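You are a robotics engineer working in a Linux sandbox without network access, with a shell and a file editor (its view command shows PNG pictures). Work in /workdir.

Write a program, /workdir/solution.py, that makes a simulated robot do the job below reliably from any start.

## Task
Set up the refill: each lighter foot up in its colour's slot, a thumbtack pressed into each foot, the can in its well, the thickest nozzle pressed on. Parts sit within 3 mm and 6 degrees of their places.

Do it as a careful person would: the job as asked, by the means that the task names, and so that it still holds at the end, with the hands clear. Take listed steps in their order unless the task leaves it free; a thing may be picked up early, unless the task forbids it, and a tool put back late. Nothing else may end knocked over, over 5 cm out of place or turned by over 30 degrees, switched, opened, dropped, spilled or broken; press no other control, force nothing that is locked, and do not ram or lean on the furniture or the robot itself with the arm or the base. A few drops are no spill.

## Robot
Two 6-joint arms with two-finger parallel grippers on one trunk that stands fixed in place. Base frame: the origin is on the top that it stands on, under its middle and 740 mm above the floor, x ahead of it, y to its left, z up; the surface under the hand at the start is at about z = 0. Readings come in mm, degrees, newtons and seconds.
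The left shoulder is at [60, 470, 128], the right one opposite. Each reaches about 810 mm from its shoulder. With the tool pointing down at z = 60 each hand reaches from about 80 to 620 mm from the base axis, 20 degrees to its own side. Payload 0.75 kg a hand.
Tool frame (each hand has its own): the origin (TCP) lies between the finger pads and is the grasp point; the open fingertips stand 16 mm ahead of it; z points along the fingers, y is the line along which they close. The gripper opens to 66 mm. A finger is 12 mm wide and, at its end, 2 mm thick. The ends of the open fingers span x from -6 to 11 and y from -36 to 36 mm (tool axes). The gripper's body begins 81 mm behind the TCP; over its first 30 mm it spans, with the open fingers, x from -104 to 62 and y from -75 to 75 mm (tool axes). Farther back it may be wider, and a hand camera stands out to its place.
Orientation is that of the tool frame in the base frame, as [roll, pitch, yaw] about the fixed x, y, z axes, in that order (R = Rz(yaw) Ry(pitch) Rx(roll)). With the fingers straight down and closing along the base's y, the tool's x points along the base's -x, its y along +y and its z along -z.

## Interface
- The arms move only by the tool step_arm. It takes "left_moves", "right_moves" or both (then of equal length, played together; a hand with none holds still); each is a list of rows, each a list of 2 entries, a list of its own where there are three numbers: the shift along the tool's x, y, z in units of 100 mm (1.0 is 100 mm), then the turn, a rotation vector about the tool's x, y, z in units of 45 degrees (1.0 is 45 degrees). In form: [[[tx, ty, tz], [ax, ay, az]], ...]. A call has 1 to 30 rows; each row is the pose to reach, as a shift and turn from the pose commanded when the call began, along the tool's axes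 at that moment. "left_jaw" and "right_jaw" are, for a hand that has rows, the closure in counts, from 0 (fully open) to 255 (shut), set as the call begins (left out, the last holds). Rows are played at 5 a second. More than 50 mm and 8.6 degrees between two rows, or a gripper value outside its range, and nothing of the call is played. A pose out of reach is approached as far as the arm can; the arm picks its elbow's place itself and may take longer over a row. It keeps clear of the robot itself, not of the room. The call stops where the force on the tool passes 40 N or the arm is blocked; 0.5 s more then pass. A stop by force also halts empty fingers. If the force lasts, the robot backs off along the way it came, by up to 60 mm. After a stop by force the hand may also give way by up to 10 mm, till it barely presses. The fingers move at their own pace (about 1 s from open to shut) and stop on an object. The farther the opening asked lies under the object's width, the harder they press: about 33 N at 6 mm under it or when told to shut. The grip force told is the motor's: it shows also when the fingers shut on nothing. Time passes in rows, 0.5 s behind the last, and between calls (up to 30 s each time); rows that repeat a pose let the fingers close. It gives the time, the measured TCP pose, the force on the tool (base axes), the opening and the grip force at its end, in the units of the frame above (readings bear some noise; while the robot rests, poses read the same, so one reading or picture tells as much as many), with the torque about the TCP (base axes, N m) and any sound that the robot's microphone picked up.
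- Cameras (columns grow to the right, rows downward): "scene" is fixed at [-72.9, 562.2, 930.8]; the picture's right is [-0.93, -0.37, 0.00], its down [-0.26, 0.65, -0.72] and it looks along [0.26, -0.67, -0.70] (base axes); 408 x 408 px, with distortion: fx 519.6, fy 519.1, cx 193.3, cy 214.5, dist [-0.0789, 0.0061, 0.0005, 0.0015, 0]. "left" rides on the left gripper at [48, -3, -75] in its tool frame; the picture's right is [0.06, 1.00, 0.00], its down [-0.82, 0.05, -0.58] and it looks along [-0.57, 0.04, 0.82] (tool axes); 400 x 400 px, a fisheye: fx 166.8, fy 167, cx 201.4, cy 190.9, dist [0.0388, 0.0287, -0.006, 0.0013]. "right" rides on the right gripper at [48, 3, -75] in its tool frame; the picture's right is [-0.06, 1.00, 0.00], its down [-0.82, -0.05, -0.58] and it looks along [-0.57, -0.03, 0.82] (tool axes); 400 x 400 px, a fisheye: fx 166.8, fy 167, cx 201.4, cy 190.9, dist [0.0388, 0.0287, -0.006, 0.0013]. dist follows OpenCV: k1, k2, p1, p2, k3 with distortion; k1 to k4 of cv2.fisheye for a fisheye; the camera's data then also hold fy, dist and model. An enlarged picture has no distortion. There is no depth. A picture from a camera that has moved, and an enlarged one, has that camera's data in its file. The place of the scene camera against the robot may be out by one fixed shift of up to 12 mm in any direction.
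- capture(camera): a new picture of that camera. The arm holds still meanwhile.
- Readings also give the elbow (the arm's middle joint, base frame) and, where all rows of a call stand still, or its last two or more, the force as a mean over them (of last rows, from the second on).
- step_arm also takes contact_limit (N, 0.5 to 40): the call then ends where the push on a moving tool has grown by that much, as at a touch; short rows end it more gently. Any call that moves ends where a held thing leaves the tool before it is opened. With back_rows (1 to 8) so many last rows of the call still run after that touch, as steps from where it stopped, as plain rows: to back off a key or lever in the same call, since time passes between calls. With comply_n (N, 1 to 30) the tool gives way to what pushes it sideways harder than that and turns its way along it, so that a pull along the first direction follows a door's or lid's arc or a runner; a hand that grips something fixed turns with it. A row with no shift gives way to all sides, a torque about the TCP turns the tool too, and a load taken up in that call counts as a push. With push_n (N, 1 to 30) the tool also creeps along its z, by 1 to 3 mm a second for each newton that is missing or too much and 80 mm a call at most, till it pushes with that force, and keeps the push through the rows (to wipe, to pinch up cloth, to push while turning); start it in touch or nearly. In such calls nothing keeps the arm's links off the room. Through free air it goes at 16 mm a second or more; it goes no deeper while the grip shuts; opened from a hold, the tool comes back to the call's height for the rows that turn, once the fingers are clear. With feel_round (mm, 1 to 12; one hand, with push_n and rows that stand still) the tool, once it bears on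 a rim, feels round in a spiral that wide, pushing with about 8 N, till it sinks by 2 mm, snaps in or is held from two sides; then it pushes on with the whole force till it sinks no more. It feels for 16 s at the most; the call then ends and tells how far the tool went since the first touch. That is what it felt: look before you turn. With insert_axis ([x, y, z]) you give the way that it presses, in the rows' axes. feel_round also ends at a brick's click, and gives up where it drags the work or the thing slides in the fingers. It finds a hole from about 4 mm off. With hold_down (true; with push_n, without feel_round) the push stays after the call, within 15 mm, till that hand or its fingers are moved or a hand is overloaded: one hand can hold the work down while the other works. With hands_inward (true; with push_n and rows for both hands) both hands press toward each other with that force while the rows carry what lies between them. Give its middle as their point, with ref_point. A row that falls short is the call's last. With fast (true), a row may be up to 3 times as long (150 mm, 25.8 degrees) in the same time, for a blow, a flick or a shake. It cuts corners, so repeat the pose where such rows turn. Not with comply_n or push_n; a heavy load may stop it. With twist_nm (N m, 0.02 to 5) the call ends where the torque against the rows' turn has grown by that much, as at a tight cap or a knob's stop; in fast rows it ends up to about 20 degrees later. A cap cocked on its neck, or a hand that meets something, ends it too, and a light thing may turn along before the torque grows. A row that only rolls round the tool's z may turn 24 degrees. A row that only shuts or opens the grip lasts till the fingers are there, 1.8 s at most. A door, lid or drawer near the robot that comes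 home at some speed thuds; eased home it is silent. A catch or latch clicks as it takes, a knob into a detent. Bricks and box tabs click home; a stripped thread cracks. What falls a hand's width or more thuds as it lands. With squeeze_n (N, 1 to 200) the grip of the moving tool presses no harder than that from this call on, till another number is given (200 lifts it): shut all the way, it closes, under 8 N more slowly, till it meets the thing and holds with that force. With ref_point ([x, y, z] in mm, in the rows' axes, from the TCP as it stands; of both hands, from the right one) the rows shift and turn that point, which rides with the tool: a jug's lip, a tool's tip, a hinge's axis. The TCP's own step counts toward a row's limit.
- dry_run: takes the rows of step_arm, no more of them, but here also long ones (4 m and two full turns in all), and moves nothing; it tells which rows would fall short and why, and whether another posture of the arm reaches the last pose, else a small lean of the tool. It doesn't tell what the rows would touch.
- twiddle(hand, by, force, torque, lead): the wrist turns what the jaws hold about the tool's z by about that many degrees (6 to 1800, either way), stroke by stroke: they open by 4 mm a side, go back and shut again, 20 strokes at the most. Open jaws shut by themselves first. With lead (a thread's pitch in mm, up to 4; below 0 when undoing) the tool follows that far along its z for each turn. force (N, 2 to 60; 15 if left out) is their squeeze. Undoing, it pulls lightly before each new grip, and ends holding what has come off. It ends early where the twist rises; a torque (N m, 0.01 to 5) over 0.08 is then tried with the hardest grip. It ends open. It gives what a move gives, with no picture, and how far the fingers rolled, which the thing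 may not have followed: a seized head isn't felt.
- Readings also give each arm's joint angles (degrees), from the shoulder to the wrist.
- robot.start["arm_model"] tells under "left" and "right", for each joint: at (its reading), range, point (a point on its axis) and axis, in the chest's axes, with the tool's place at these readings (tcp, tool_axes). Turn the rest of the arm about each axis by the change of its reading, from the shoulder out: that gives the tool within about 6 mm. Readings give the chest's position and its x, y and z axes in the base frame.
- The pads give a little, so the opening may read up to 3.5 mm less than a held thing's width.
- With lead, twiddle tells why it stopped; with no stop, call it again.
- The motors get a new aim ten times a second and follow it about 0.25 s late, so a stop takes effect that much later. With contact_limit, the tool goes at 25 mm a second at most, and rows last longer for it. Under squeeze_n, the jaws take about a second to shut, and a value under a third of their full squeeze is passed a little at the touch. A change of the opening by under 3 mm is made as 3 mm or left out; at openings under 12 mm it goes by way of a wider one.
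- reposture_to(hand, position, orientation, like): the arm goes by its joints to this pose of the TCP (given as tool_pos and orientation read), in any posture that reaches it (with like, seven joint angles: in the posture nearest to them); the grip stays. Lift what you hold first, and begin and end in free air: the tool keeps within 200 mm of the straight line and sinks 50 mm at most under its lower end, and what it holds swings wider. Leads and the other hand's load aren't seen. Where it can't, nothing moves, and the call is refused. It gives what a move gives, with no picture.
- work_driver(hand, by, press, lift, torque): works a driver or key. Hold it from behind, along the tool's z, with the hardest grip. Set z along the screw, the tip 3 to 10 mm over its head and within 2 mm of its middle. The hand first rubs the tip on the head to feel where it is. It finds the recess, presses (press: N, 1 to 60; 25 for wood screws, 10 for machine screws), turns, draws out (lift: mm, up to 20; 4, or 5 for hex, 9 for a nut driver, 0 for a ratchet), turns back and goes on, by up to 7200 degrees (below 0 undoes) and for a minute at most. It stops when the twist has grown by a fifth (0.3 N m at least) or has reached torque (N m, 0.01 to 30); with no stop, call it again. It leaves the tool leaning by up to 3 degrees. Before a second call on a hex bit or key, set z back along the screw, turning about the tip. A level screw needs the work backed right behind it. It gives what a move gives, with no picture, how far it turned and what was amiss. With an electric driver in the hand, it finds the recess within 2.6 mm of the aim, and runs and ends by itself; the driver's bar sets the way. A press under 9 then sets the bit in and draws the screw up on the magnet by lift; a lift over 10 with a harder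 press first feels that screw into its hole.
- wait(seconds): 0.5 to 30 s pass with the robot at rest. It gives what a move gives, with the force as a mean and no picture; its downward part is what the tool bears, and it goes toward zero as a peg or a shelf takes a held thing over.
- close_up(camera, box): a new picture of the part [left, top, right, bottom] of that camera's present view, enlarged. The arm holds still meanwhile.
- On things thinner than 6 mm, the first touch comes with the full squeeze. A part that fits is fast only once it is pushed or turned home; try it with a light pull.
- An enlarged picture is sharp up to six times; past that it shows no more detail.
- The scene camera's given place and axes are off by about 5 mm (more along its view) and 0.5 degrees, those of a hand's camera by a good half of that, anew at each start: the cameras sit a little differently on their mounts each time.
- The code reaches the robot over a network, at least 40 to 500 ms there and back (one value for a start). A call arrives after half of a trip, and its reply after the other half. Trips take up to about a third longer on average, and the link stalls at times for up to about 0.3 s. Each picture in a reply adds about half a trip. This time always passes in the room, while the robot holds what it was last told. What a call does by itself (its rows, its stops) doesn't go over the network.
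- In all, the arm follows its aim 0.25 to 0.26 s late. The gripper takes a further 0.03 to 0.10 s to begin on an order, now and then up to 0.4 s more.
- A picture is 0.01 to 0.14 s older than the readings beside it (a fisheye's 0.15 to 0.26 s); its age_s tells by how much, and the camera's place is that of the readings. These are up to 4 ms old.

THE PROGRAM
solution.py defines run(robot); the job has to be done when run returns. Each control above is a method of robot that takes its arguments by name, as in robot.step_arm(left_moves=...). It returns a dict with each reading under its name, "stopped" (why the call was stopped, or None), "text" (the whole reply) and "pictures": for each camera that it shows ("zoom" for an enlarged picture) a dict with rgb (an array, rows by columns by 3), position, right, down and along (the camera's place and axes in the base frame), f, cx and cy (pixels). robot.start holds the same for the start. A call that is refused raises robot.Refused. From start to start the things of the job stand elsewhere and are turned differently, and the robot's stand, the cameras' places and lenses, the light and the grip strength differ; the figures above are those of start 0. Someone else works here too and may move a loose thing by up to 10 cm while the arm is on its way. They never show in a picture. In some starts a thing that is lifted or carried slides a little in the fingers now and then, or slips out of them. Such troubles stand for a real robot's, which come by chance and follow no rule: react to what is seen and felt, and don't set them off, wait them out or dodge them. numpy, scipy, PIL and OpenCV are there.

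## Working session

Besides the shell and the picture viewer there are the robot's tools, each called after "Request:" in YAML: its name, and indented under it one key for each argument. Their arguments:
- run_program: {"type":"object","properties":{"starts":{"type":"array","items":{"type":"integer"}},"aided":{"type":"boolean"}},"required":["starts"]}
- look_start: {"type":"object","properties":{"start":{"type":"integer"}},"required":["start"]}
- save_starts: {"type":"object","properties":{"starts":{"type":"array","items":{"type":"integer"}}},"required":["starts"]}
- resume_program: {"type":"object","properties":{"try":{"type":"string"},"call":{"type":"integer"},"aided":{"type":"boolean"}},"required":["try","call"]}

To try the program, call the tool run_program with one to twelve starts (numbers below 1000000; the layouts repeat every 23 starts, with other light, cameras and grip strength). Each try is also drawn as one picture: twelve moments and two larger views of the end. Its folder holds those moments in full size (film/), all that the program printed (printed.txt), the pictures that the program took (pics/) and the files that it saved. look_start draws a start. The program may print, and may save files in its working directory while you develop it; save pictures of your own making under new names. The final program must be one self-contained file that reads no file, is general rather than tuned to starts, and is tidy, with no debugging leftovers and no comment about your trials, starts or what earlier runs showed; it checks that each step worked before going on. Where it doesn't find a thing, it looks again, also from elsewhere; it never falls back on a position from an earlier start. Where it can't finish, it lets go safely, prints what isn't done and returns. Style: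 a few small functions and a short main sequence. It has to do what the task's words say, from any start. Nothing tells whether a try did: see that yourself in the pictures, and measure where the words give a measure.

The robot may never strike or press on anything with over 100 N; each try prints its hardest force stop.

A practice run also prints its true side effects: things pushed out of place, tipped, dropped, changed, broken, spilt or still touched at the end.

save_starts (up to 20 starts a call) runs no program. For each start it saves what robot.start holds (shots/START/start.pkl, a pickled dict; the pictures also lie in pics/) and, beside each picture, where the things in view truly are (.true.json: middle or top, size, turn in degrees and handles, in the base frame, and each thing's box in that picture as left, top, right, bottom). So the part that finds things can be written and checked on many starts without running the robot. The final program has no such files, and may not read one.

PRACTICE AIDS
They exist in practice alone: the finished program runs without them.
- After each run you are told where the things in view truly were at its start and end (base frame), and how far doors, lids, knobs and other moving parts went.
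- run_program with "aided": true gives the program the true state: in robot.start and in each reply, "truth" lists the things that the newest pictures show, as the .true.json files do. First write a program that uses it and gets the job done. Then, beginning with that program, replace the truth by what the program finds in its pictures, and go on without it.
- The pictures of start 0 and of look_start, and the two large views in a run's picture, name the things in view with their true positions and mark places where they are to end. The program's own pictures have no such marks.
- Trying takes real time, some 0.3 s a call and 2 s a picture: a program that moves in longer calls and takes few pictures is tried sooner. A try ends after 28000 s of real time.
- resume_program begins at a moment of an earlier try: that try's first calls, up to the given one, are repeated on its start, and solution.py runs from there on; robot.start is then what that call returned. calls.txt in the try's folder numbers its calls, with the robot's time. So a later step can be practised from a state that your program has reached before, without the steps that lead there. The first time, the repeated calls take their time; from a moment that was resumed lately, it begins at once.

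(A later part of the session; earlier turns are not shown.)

Request:
run_program:
  starts: [54,82,83,56,71,87,88,89,90,91]

```text
start 54: the program ran to its end; ended at 2180 s after 1318 calls; force stops 0; side effects: none; picture: runs/054_start54/film.png
truly, at the start (base frame, mm): empty lighter middle [168.0, -326.0, 7.0], turned 16.0 degrees; empty lighter middle [256.0, -386.0, 7.0], turned -24.0 degrees; empty lighter middle [370.0, -418.0, 7.0], turned -21.0 degrees; small gas can middle [357.0, 91.0, 70.0], turned -80.0 degrees; burner tube middle [335.0, 295.0, 104.0], turned -90.0 degrees; wind shield middle [335.0, 295.0, 109.0], turned -90.0 degrees; scrap tray middle [265.0, 455.0, 9.0], turned -90.0 degrees; bench burner middle [335.0, 295.0, 38.0], turned -90.0 degrees; burner leaflet middle [614.0, 325.0, 133.0], turned -90.0 degrees; sooty jet middle [295.0, 165.0, 21.0], turned -90.0 degrees; refill leaflet middle [581.0, -311.0, 133.0], turned -92.0 degrees; new jet middle [255.0, 165.0, 21.0], turned -90.0 degrees
truly, at the end (base frame, mm): empty lighter middle [362.0, -125.0, 47.0], turned 90.0 degrees; empty lighter middle [361.0, -175.0, 47.0], turned 90.0 degrees; empty lighter middle [361.0, -75.0, 47.0], turned 91.0 degrees; small gas can middle [355.0, -240.0, 76.0], turned -80.0 degrees; thumbtack middle [362.0, -125.0, 89.0], turned -162.0 degrees; thumbtack middle [361.0, -75.0, 89.0], turned -169.0 degrees; thumbtack middle [361.0, -175.0, 89.0], turned -160.0 degrees; thick adapter nozzle middle [355.0, -240.0, 146.0], turned 10.0 degrees; burner tube middle [335.0, 295.0, 104.0], turned -90.0 degrees; wind shield middle [335.0, 295.0, 109.0], turned -90.0 degrees; scrap tray middle [265.0, 455.0, 9.0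], turned -90.0 degrees; bench burner middle [335.0, 295.0, 38.0], turned -90.0 degrees; burner leaflet middle [614.0, 325.0, 133.0], turned -90.0 degrees; refill leaflet middle [581.0, -311.0, 133.0], turned -92.0 degrees; sooty jet middle [295.0, 165.0, 21.0], turned -90.0 degrees; new jet middle [255.0, 165.0, 21.0], turned -90.0 degrees
truly, parts that move: light switch rocker turns from -7 (shut) to 7 (open) degrees: 7 at the start, 7 to 7 on the way, 7 at the end

start 82: the program ran to its end; ended at 3781 s after 1905 calls; force stops 0; side effects: none; picture: runs/054_start82/film.png
truly, at the start (base frame, mm): empty lighter middle [169.0, -374.0, 7.0], turned -5.0 degrees; empty lighter middle [231.0, -419.0, 7.0], turned 0.0 degrees; empty lighter middle [336.0, -413.0, 7.0], turned -1.0 degrees; small gas can middle [238.0, -58.0, 70.0], turned -72.0 degrees; thumbtack middle [267.0, 42.0, 4.0], turned 177.0 degrees; thick adapter nozzle middle [354.0, -97.0, 3.0], turned -128.0 degrees; burner tube middle [285.0, 295.0, 104.0], turned -90.0 degrees; wind shield middle [285.0, 295.0, 109.0], turned -90.0 degrees; burner leaflet middle [564.0, 325.0, 133.0], turned -90.0 degrees; bench burner middle [285.0, 295.0, 38.0], turned -90.0 degrees; refill leaflet middle [478.0, -248.0, 133.0], turned -92.0 degrees; scrap tray middle [215.0, 455.0, 9.0], turned -90.0 degrees; thin adapter nozzle middle [195.0, -270.0, 20.0], turned -90.0 degrees; middling adapter nozzle middle [195.0, -190.0, 20.0], turned -90.0 degrees; sooty jet middle [245.0, 165.0, 21.0], turned -90.0 degrees; light switch rocker middle [686.0, -500.0, 453.0], turned to 7.0 degrees (shut -7.0, open 7.0)
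truly, at the end (base frame, mm): empty lighter middle [312.0, -125.0, 47.0], turned 90.0 degrees; empty lighter middle [311.0, -175.0, 47.0], turned 90.0 degrees; empty lighter middle [311.0, -75.0, 47.0], turned 90.0 degrees; small gas can middle [305.0, -240.0, 76.0], turned -78.0 degrees; thumbtack middle [311.0, -75.0, 89.0], turned 133.0 degrees; thumbtack middle [311.0, -175.0, 89.0], turned -76.0 degrees; thumbtack middle [311.0, -125.0, 90.0], turned -166.0 degrees; thick adapter nozzle middle [305.0, -240.0, 146.0], turned 148.0 degrees; burner tube middle [285.0, 295.0, 104.0], turned -90.0 degrees; wind shield middle [285.0, 295.0, 109.0], turned -90.0 degrees; burner leaflet middle [564.0, 325.0, 133.0], turned -90.0 degrees; scrap tray middle [215.0, 455.0, 9.0], turned -90.0 degrees; bench burner middle [285.0, 295.0, 38.0], turned -90.0 degrees; refill leaflet middle [478.0, -248.0, 133.0], turned -92.0 degrees; thin adapter nozzle middle [195.0, -270.0, 20.0], turned -90.0 degrees; middling adapter nozzle middle [195.0, -190.0, 20.0], turned -90.0 degrees
truly, parts that move: light switch rocker turns from -7 (shut) to 7 (open) degrees: 7 at the start, 7 to 7 on the way, 7 at the end

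start 83: the program ran to its end; ended at 3054 s after 1525 calls; force stops 0; side effects: none; picture: runs/054_start83/film.png
truly, at the start (base frame, mm): empty lighter middle [169.0, -321.0, 7.0], turned 27.0 degrees; empty lighter middle [311.0, -354.0, 7.0], turned 5.0 degrees; empty lighter middle [363.0, -421.0, 7.0], turned 4.0 degrees; small gas can middle [177.0, -142.0, 70.0], turned -122.0 degrees; thumbtack middle [123.0, -15.0, 4.0], turned -94.0 degrees; thumbtack middle [177.0, 24.0, 4.0], turned -151.0 degrees; thick adapter nozzle middle [194.0, -226.0, 6.0], turned 64.0 degrees; sooty jet middle [295.0, 165.0, 21.0], turned -90.0 degrees; new jet middle [255.0, 165.0, 21.0], turned -90.0 degrees; middling adapter nozzle middle [245.0, -190.0, 20.0], turned -90.0 degrees; refill leaflet middle [531.0, -179.0, 133.0], turned -87.0 degrees; burner tube middle [335.0, 295.0, 104.0], turned -90.0 degrees; wind shield middle [335.0, 295.0, 109.0], turned -90.0 degrees; thin adapter nozzle middle [245.0, -270.0, 20.0], turned -90.0 degrees; bench burner middle [335.0, 295.0, 38.0], turned -90.0 degrees
truly, at the end (base frame, mm): empty lighter middle [361.0, -125.0, 47.0], turned 90.0 degrees; empty lighter middle [361.0, -175.0, 47.0], turned 90.0 degrees; empty lighter middle [361.0, -75.0, 47.0], turned 93.0 degrees; small gas can middle [356.0, -240.0, 76.0], turned -122.0 degrees; thumbtack middle [361.0, -175.0, 90.0], turned 159.0 degrees; thumbtack middle [361.0, -125.0, 90.0], turned 163.0 degrees; thumbtack middle [361.0, -75.0, 89.0], turned 106.0 degrees; thick adapter nozzle middle [356.0, -240.0, 146.0], turned 68.0 degrees; burner tube middle [335.0, 295.0, 104.0], turned -90.0 degrees; wind shield middle [335.0,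 295.0, 109.0], turned -90.0 degrees; scrap tray middle [265.0, 455.0, 9.0], turned -90.0 degrees; bench burner middle [335.0, 295.0, 38.0], turned -90.0 degrees; burner leaflet middle [614.0, 325.0, 133.0], turned -90.0 degrees; thin adapter nozzle middle [245.0, -270.0, 20.0], turned -90.0 degrees; middling adapter nozzle middle [245.0, -190.0, 20.0], turned -90.0 degrees; refill leaflet middle [531.0, -179.0, 133.0], turned -87.0 degrees

start 56: the program ran to its end; ended at 2661 s after 1315 calls; force stops 0; side effects: none; picture: runs/054_start56/film.png
truly, at the start (base frame, mm): empty lighter middle [158.0, -277.0, 7.0], turned 24.0 degrees; empty lighter middle [296.0, -405.0, 7.0], turned 7.0 degrees; empty lighter middle [375.0, -430.0, 7.0], turned 2.0 degrees; small gas can middle [279.0, 35.0, 70.0], turned 125.0 degrees; thumbtack middle [352.0, 60.0, 4.0], turned 93.0 degrees; thumbtack middle [289.0, -336.0, 4.0], turned -149.0 degrees; thick adapter nozzle middle [160.0, -106.0, 6.0], turned 93.0 degrees; burner tube middle [335.0, 295.0, 104.0], turned -90.0 degrees; wind shield middle [335.0, 295.0, 109.0], turned -90.0 degrees; scrap tray middle [265.0, 455.0, 9.0], turned -90.0 degrees; bench burner middle [335.0, 295.0, 38.0], turned -90.0 degrees; burner leaflet middle [614.0, 325.0, 133.0], turned -90.0 degrees; middling adapter nozzle middle [245.0, -190.0, 20.0], turned -90.0 degrees; sooty jet middle [295.0, 165.0, 21.0], turned -90.0 degrees; new jet middle [255.0, 165.0, 21.0], turned -90.0 degrees; refill leaflet middle [597.0, -138.0, 133.0], turned -88.0 degrees
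truly, at the end (base frame, mm): empty lighter middle [361.0, -125.0, 47.0], turned 90.0 degrees; empty lighter middle [361.0, -175.0, 47.0], turned 90.0 degrees; empty lighter middle [361.0, -75.0, 47.0], turned 90.0 degrees; small gas can middle [355.0, -240.0, 76.0], turned 125.0 degrees; thumbtack middle [361.0, -175.0, 89.0], turned 153.0 degrees; thumbtack middle [361.0, -125.0, 89.0], turned 139.0 degrees; thumbtack middle [361.0, -75.0, 89.0], turned -164.0 degrees; thick adapter nozzle middle [355.0, -240.0, 146.0], turned 125.0 degrees; burner tube middle [335.0, 295.0, 104.0], turned -90.0 degrees; wind shield middle [335.0, 295.0, 109.0], turned -90.0 degrees; scrap tray middle [265.0, 455.0, 9.0], turned -90.0 degrees; bench burner middle [335.0, 295.0, 38.0], turned -90.0 degrees; burner leaflet middle [614.0, 325.0, 133.0], turned -90.0 degrees; middling adapter nozzle middle [245.0, -190.0, 20.0], turned -90.0 degrees; sooty jet middle [295.0, 165.0, 21.0], turned -90.0 degrees; new jet middle [255.0, 165.0, 21.0], turned -90.0 degrees
truly, parts that move: light switch rocker turns from -7 (shut) to 7 (open) degrees: 7 at the start, 7 to 7 on the way, 7 at the end

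start 71: the program ran to its end; ended at 2408 s after 1423 calls; force stops 0; side effects: none; picture: runs/054_start71/film.png
truly, at the start (base frame, mm): empty lighter middle [216.0, -395.0, 7.0], turned 11.0 degrees; empty lighter middle [305.0, -427.0, 7.0], turned 20.0 degrees; empty lighter middle [419.0, -375.0, 7.0], turned -32.0 degrees; small gas can middle [435.0, -221.0, 70.0], turned 153.0 degrees; thumbtack middle [170.0, -65.0, 4.0], turned -38.0 degrees; thumbtack middle [154.0, -120.0, 4.0], turned -23.0 degrees; thick adapter nozzle middle [202.0, -160.0, 6.0], turned 63.0 degrees; sooty jet middle [295.0, 165.0, 21.0], turned -90.0 degrees; new jet middle [255.0, 165.0, 21.0], turned -90.0 degrees; middling adapter nozzle middle [245.0, -190.0, 20.0], turned -90.0 degrees; burner tube middle [335.0, 295.0, 104.0], turned -90.0 degrees; wind shield middle [335.0, 295.0, 109.0], turned -90.0 degrees; thin adapter nozzle middle [245.0, -270.0, 20.0], turned -90.0 degrees; bench burner middle [335.0, 295.0, 38.0], turned -90.0 degrees; refill leaflet middle [606.0, -186.0, 133.0], turned -87.0 degrees
truly, at the end (base frame, mm): empty lighter middle [361.0, -126.0, 47.0], turned 91.0 degrees; empty lighter middle [361.0, -175.0, 47.0], turned 90.0 degrees; empty lighter middle [362.0, -75.0, 47.0], turned 91.0 degrees; small gas can middle [355.0, -240.0, 76.0], turned 156.0 degrees; thumbtack middle [361.0, -125.0, 90.0], turned 178.0 degrees; thumbtack middle [362.0, -75.0, 89.0], turned 163.0 degrees; thumbtack middle [361.0, -175.0, 90.0], turned 166.0 degrees; thick adapter nozzle middle [355.0, -240.0, 146.0], turned 67.0 degrees; burner tube middle [335.0, 295.0, 104.0], turned -90.0 degrees; wind shield middle [335.0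, 295.0, 109.0], turned -90.0 degrees; scrap tray middle [265.0, 455.0, 9.0], turned -90.0 degrees; bench burner middle [335.0, 295.0, 38.0], turned -90.0 degrees; burner leaflet middle [614.0, 325.0, 133.0], turned -90.0 degrees; thin adapter nozzle middle [245.0, -270.0, 20.0], turned -90.0 degrees; middling adapter nozzle middle [245.0, -190.0, 20.0], turned -90.0 degrees; sooty jet middle [295.0, 165.0, 21.0], turned -90.0 degrees

start 87: the program ran to its end; ended at 3605 s after 2074 calls; force stops 0; side effects: none; picture: runs/054_start87/film.png
truly, at the start (base frame, mm): empty lighter middle [194.0, -371.0, 7.0], turned 13.0 degrees; empty lighter middle [324.0, -368.0, 7.0], turned 10.0 degrees; empty lighter middle [456.0, -391.0, 7.0], turned 0.0 degrees; small gas can middle [177.0, -208.0, 70.0], turned -145.0 degrees; thumbtack middle [136.0, -61.0, 4.0], turned -156.0 degrees; burner tube middle [335.0, 295.0, 104.0], turned -90.0 degrees; wind shield middle [335.0, 295.0, 109.0], turned -90.0 degrees; scrap tray middle [265.0, 455.0, 9.0], turned -90.0 degrees; bench burner middle [335.0, 295.0, 38.0], turned -90.0 degrees; burner leaflet middle [614.0, 325.0, 133.0], turned -90.0 degrees; sooty jet middle [295.0, 165.0, 21.0], turned -90.0 degrees; new jet middle [255.0, 165.0, 21.0], turned -90.0 degrees; refill leaflet middle [612.0, -224.0, 133.0], turned -87.0 degrees; light switch rocker middle [736.0, -500.0, 453.0], turned to 7.0 degrees (shut -7.0, open 7.0)
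truly, at the end (base frame, mm): empty lighter middle [360.0, -125.0, 47.0], turned 90.0 degrees; empty lighter middle [362.0, -175.0, 47.0], turned 90.0 degrees; empty lighter middle [361.0, -75.0, 47.0], turned 92.0 degrees; small gas can middle [356.0, -239.0, 76.0], turned -146.0 degrees; thumbtack middle [361.0, -75.0, 89.0], turned -79.0 degrees; thumbtack middle [361.0, -174.0, 89.0], turned -149.0 degrees; thumbtack middle [360.0, -125.0, 89.0], turned 170.0 degrees; thick adapter nozzle middle [356.0, -239.0, 146.0], turned -98.0 degrees; burner tube middle [335.0, 295.0, 104.0], turned -90.0 degrees; wind shield middle [335.0, 295.0, 109.0], turned -90.0 degrees; scrap tray middle [265.0, 455.0, 9.0], turned -90.0 degrees; bench burner middle [335.0, 295.0, 38.0], turned -90.0 degrees; burner leaflet middle [614.0, 325.0, 133.0], turned -90.0 degrees; middling adapter nozzle middle [245.0, -190.0, 20.0], turned -90.0 degrees; sooty jet middle [295.0, 165.0, 21.0], turned -90.0 degrees; refill leaflet middle [612.0, -224.0, 133.0], turned -87.0 degrees
truly, parts that move: light switch rocker turns from -7 (shut) to 7 (open) degrees: 7 at the start, 7 to 7 on the way, 7 at the end

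start 88: the program ran to its end; ended at 2666 s after 1512 calls; force stops 0; side effects: none; picture: runs/054_start88/film.png
truly, at the start (base frame, mm): empty lighter middle [133.0, -287.0, 7.0], turned -15.0 degrees; empty lighter middle [308.0, -367.0, 7.0], turned -8.0 degrees; empty lighter middle [444.0, -322.0, 7.0], turned -17.0 degrees; small gas can middle [116.0, -66.0, 70.0], turned 162.0 degrees; thumbtack middle [407.0, 71.0, 4.0], turned 36.0 degrees; thumbtack middle [452.0, -153.0, 4.0], turned 22.0 degrees; burner tube middle [335.0, 295.0, 104.0], turned -90.0 degrees; wind shield middle [335.0, 295.0, 109.0], turned -90.0 degrees; scrap tray middle [265.0, 455.0, 9.0], turned -90.0 degrees; bench burner middle [335.0, 295.0, 38.0], turned -90.0 degrees; burner leaflet middle [614.0, 325.0, 133.0], turned -90.0 degrees; refill leaflet middle [601.0, -275.0, 133.0], turned -86.0 degrees; sooty jet middle [295.0, 165.0, 21.0], turned -90.0 degrees; new jet middle [255.0, 165.0, 21.0], turned -90.0 degrees
truly, at the end (base frame, mm): empty lighter middle [361.0, -125.0, 47.0], turned 91.0 degrees; empty lighter middle [361.0, -175.0, 47.0], turned 91.0 degrees; empty lighter middle [361.0, -75.0, 47.0], turned 92.0 degrees; small gas can middle [355.0, -240.0, 76.0], turned 160.0 degrees; thumbtack middle [361.0, -75.0, 89.0], turned -102.0 degrees; thumbtack middle [361.0, -175.0, 89.0], turned 130.0 degrees; thumbtack middle [361.0, -125.0, 90.0], turned -163.0 degrees; thick adapter nozzle middle [355.0, -240.0, 146.0], turned -158.0 degrees; burner tube middle [335.0, 295.0, 104.0], turned -90.0 degrees; wind shield middle [335.0, 295.0, 109.0], turned -90.0 degrees; scrap tray middle [265.0, 455.0, 9.0], turned -90.0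 degrees; bench burner middle [335.0, 295.0, 38.0], turned -90.0 degrees; burner leaflet middle [614.0, 325.0, 133.0], turned -90.0 degrees; refill leaflet middle [601.0, -275.0, 133.0], turned -86.0 degrees; sooty jet middle [295.0, 165.0, 21.0], turned -90.0 degrees; new jet middle [255.0, 165.0, 21.0], turned -90.0 degrees
truly, parts that move: light switch rocker turns from -7 (shut) to 7 (open) degrees: 7 at the start, 7 to 7 on the way, 7 at the end

start 89: the program ran to its end; ended at 2428 s after 1603 calls; force stops 0; side effects: none; picture: runs/054_start89/film.png
truly, at the start (base frame, mm): empty lighter middle [204.0, -395.0, 7.0], turned 2.0 degrees; empty lighter middle [437.0, -413.0, 7.0], turned -4.0 degrees; empty lighter middle [281.0, -415.0, 7.0], turned 19.0 degrees; small gas can middle [308.0, -78.0, 70.0], turned -101.0 degrees; thumbtack middle [354.0, -9.0, 4.0], turned 7.0 degrees; thumbtack middle [423.0, -175.0, 4.0], turned -23.0 degrees; burner tube middle [335.0, 245.0, 104.0], turned -90.0 degrees; wind shield middle [335.0, 245.0, 109.0], turned -90.0 degrees; scrap tray middle [265.0, 405.0, 9.0], turned -90.0 degrees; bench burner middle [335.0, 245.0, 38.0], turned -90.0 degrees; burner leaflet middle [614.0, 275.0, 133.0], turned -90.0 degrees; refill leaflet middle [576.0, -322.0, 133.0], turned -89.0 degrees
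truly, at the end (base frame, mm): empty lighter middle [362.0, -175.0, 47.0], turned 90.0 degrees; empty lighter middle [361.0, -225.0, 47.0], turned 89.0 degrees; empty lighter middle [361.0, -125.0, 47.0], turned 92.0 degrees; small gas can middle [355.0, -290.0, 76.0], turned -101.0 degrees; thumbtack middle [361.0, -225.0, 89.0], turned -165.0 degrees; thumbtack middle [362.0, -175.0, 89.0], turned 165.0 degrees; thumbtack middle [362.0, -125.0, 90.0], turned 166.0 degrees; thick adapter nozzle middle [355.0, -290.0, 146.0], turned 155.0 degrees; burner tube middle [335.0, 245.0, 104.0], turned -90.0 degrees; wind shield middle [335.0, 245.0, 109.0], turned -90.0 degrees; scrap tray middle [265.0, 405.0, 9.0], turned -90.0 degrees; bench burner middle [335.0, 245.0, 38.0], turned -90.0 degrees; burner leaflet middle [614.0, 275.0, 133.0], turned -90.0 degrees; refill leaflet middle [576.0, -322.0, 133.0], turned -89.0 degrees; sooty jet middle [295.0, 115.0, 21.0], turned -90.0 degrees
truly, parts that move: light switch rocker turns from -7 (shut) to 7 (open) degrees: 7 at the start, 7 to 7 on the way, 7 at the end

start 90: the program ran to its end; ended at 2427 s after 1405 calls; force stops 0; side effects: none; picture: runs/054_start90/film.png
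truly, at the start (base frame, mm): empty lighter middle [225.0, -383.0, 7.0], turned -14.0 degrees; empty lighter middle [315.0, -381.0, 7.0], turned 0.0 degrees; empty lighter middle [405.0, -376.0, 7.0], turned -2.0 degrees; small gas can middle [158.0, -124.0, 70.0], turned -87.0 degrees; thumbtack middle [329.0, -34.0, 4.0], turned 128.0 degrees; thumbtack middle [211.0, -245.0, 4.0], turned -105.0 degrees; thumbtack middle [424.0, -278.0, 4.0], turned 166.0 degrees; thick adapter nozzle middle [344.0, 55.0, 3.0], turned -165.0 degrees; burner tube middle [335.0, 295.0, 104.0], turned -90.0 degrees; wind shield middle [335.0, 295.0, 109.0], turned -90.0 degrees; scrap tray middle [265.0, 455.0, 9.0], turned -90.0 degrees; bench burner middle [335.0, 295.0, 38.0], turned -90.0 degrees; burner leaflet middle [614.0, 325.0, 133.0], turned -90.0 degrees; refill leaflet middle [619.0, -146.0, 133.0], turned -87.0 degrees; sooty jet middle [295.0, 165.0, 21.0], turned -90.0 degrees; new jet middle [255.0, 165.0, 21.0], turned -90.0 degrees
truly, at the end (base frame, mm): empty lighter middle [361.0, -125.0, 47.0], turned 88.0 degrees; empty lighter middle [361.0, -175.0, 47.0], turned 91.0 degrees; empty lighter middle [361.0, -75.0, 47.0], turned 92.0 degrees; small gas can middle [356.0, -240.0, 76.0], turned -85.0 degrees; thumbtack middle [361.0, -175.0, 89.0], turned 109.0 degrees; thumbtack middle [361.0, -125.0, 89.0], turned -158.0 degrees; thumbtack middle [361.0, -75.0, 89.0], turned 137.0 degrees; thick adapter nozzle middle [356.0, -240.0, 146.0], turned -171.0 degrees; burner tube middle [335.0, 295.0, 104.0], turned -90.0 degrees; wind shield middle [335.0, 295.0, 109.0], turned -90.0 degrees; scrap tray middle [265.0, 455.0, 9.0], turned -90.0 degrees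; bench burner middle [335.0, 295.0, 38.0], turned -90.0 degrees; burner leaflet middle [614.0, 325.0, 133.0], turned -90.0 degrees; sooty jet middle [295.0, 165.0, 21.0], turned -90.0 degrees; new jet middle [255.0, 165.0, 21.0], turned -90.0 degrees; refill leaflet middle [619.0, -146.0, 133.0], turned -87.0 degrees
truly, parts that move: light switch rocker turns from -7 (shut) to 7 (open) degrees: 7 at the start, 7 to 7 on the way, 7 at the end

start 91: the program ran to its end; ended at 3054 s after 1517 calls; force stops 0; side effects: none; picture: runs/054_start91/film.png
truly, at the start (base frame, mm): empty lighter middle [168.0, -337.0, 7.0], turned 4.0 degrees; empty lighter middle [321.0, -383.0, 7.0], turned -12.0 degrees; empty lighter middle [383.0, -403.0, 7.0], turned 12.0 degrees; small gas can middle [260.0, 27.0, 70.0], turned -24.0 degrees; thumbtack middle [399.0, 77.0, 4.0], turned -95.0 degrees; burner tube middle [335.0, 295.0, 104.0], turned -90.0 degrees; wind shield middle [335.0, 295.0, 109.0], turned -90.0 degrees; scrap tray middle [265.0, 455.0, 9.0], turned -90.0 degrees; bench burner middle [335.0, 295.0, 38.0], turned -90.0 degrees; burner leaflet middle [614.0, 325.0, 133.0], turned -90.0 degrees; sooty jet middle [295.0, 165.0, 21.0], turned -90.0 degrees; new jet middle [255.0, 165.0, 21.0], turned -90.0 degrees; light switch rocker middle [736.0, -500.0, 453.0], turned to 7.0 degrees (shut -7.0, open 7.0)
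truly, at the end (base frame, mm): empty lighter middle [361.0, -125.0, 47.0], turned 89.0 degrees; empty lighter middle [361.0, -175.0, 47.0], turned 90.0 degrees; empty lighter middle [361.0, -75.0, 47.0], turned 92.0 degrees; small gas can middle [356.0, -240.0, 76.0], turned -32.0 degrees; thumbtack middle [361.0, -75.0, 89.0], turned -44.0 degrees; thumbtack middle [361.0, -175.0, 89.0], turned 164.0 degrees; thumbtack middle [361.0, -125.0, 89.0], turned -161.0 degrees; thick adapter nozzle middle [356.0, -240.0, 146.0], turned -35.0 degrees; burner tube middle [335.0, 295.0, 104.0], turned -90.0 degrees; wind shield middle [335.0, 295.0, 109.0], turned -90.0 degrees; scrap tray middle [265.0, 455.0, 9.0], turned -90.0 degrees; bench burner middle [335.0, 295.0, 38.0], turned -90.0 degrees; burner leaflet middle [614.0, 325.0, 133.0], turned -90.0 degrees; sooty jet middle [295.0, 165.0, 21.0], turned -90.0 degrees; new jet middle [255.0, 165.0, 21.0], turned -90.0 degrees; refill leaflet middle [584.0, -149.0, 133.0], turned -79.0 degrees
truly, parts that move: light switch rocker turns from -7 (shut) to 7 (open) degrees: 7 at the start, 7 to 7 on the way, 7 at the end
```

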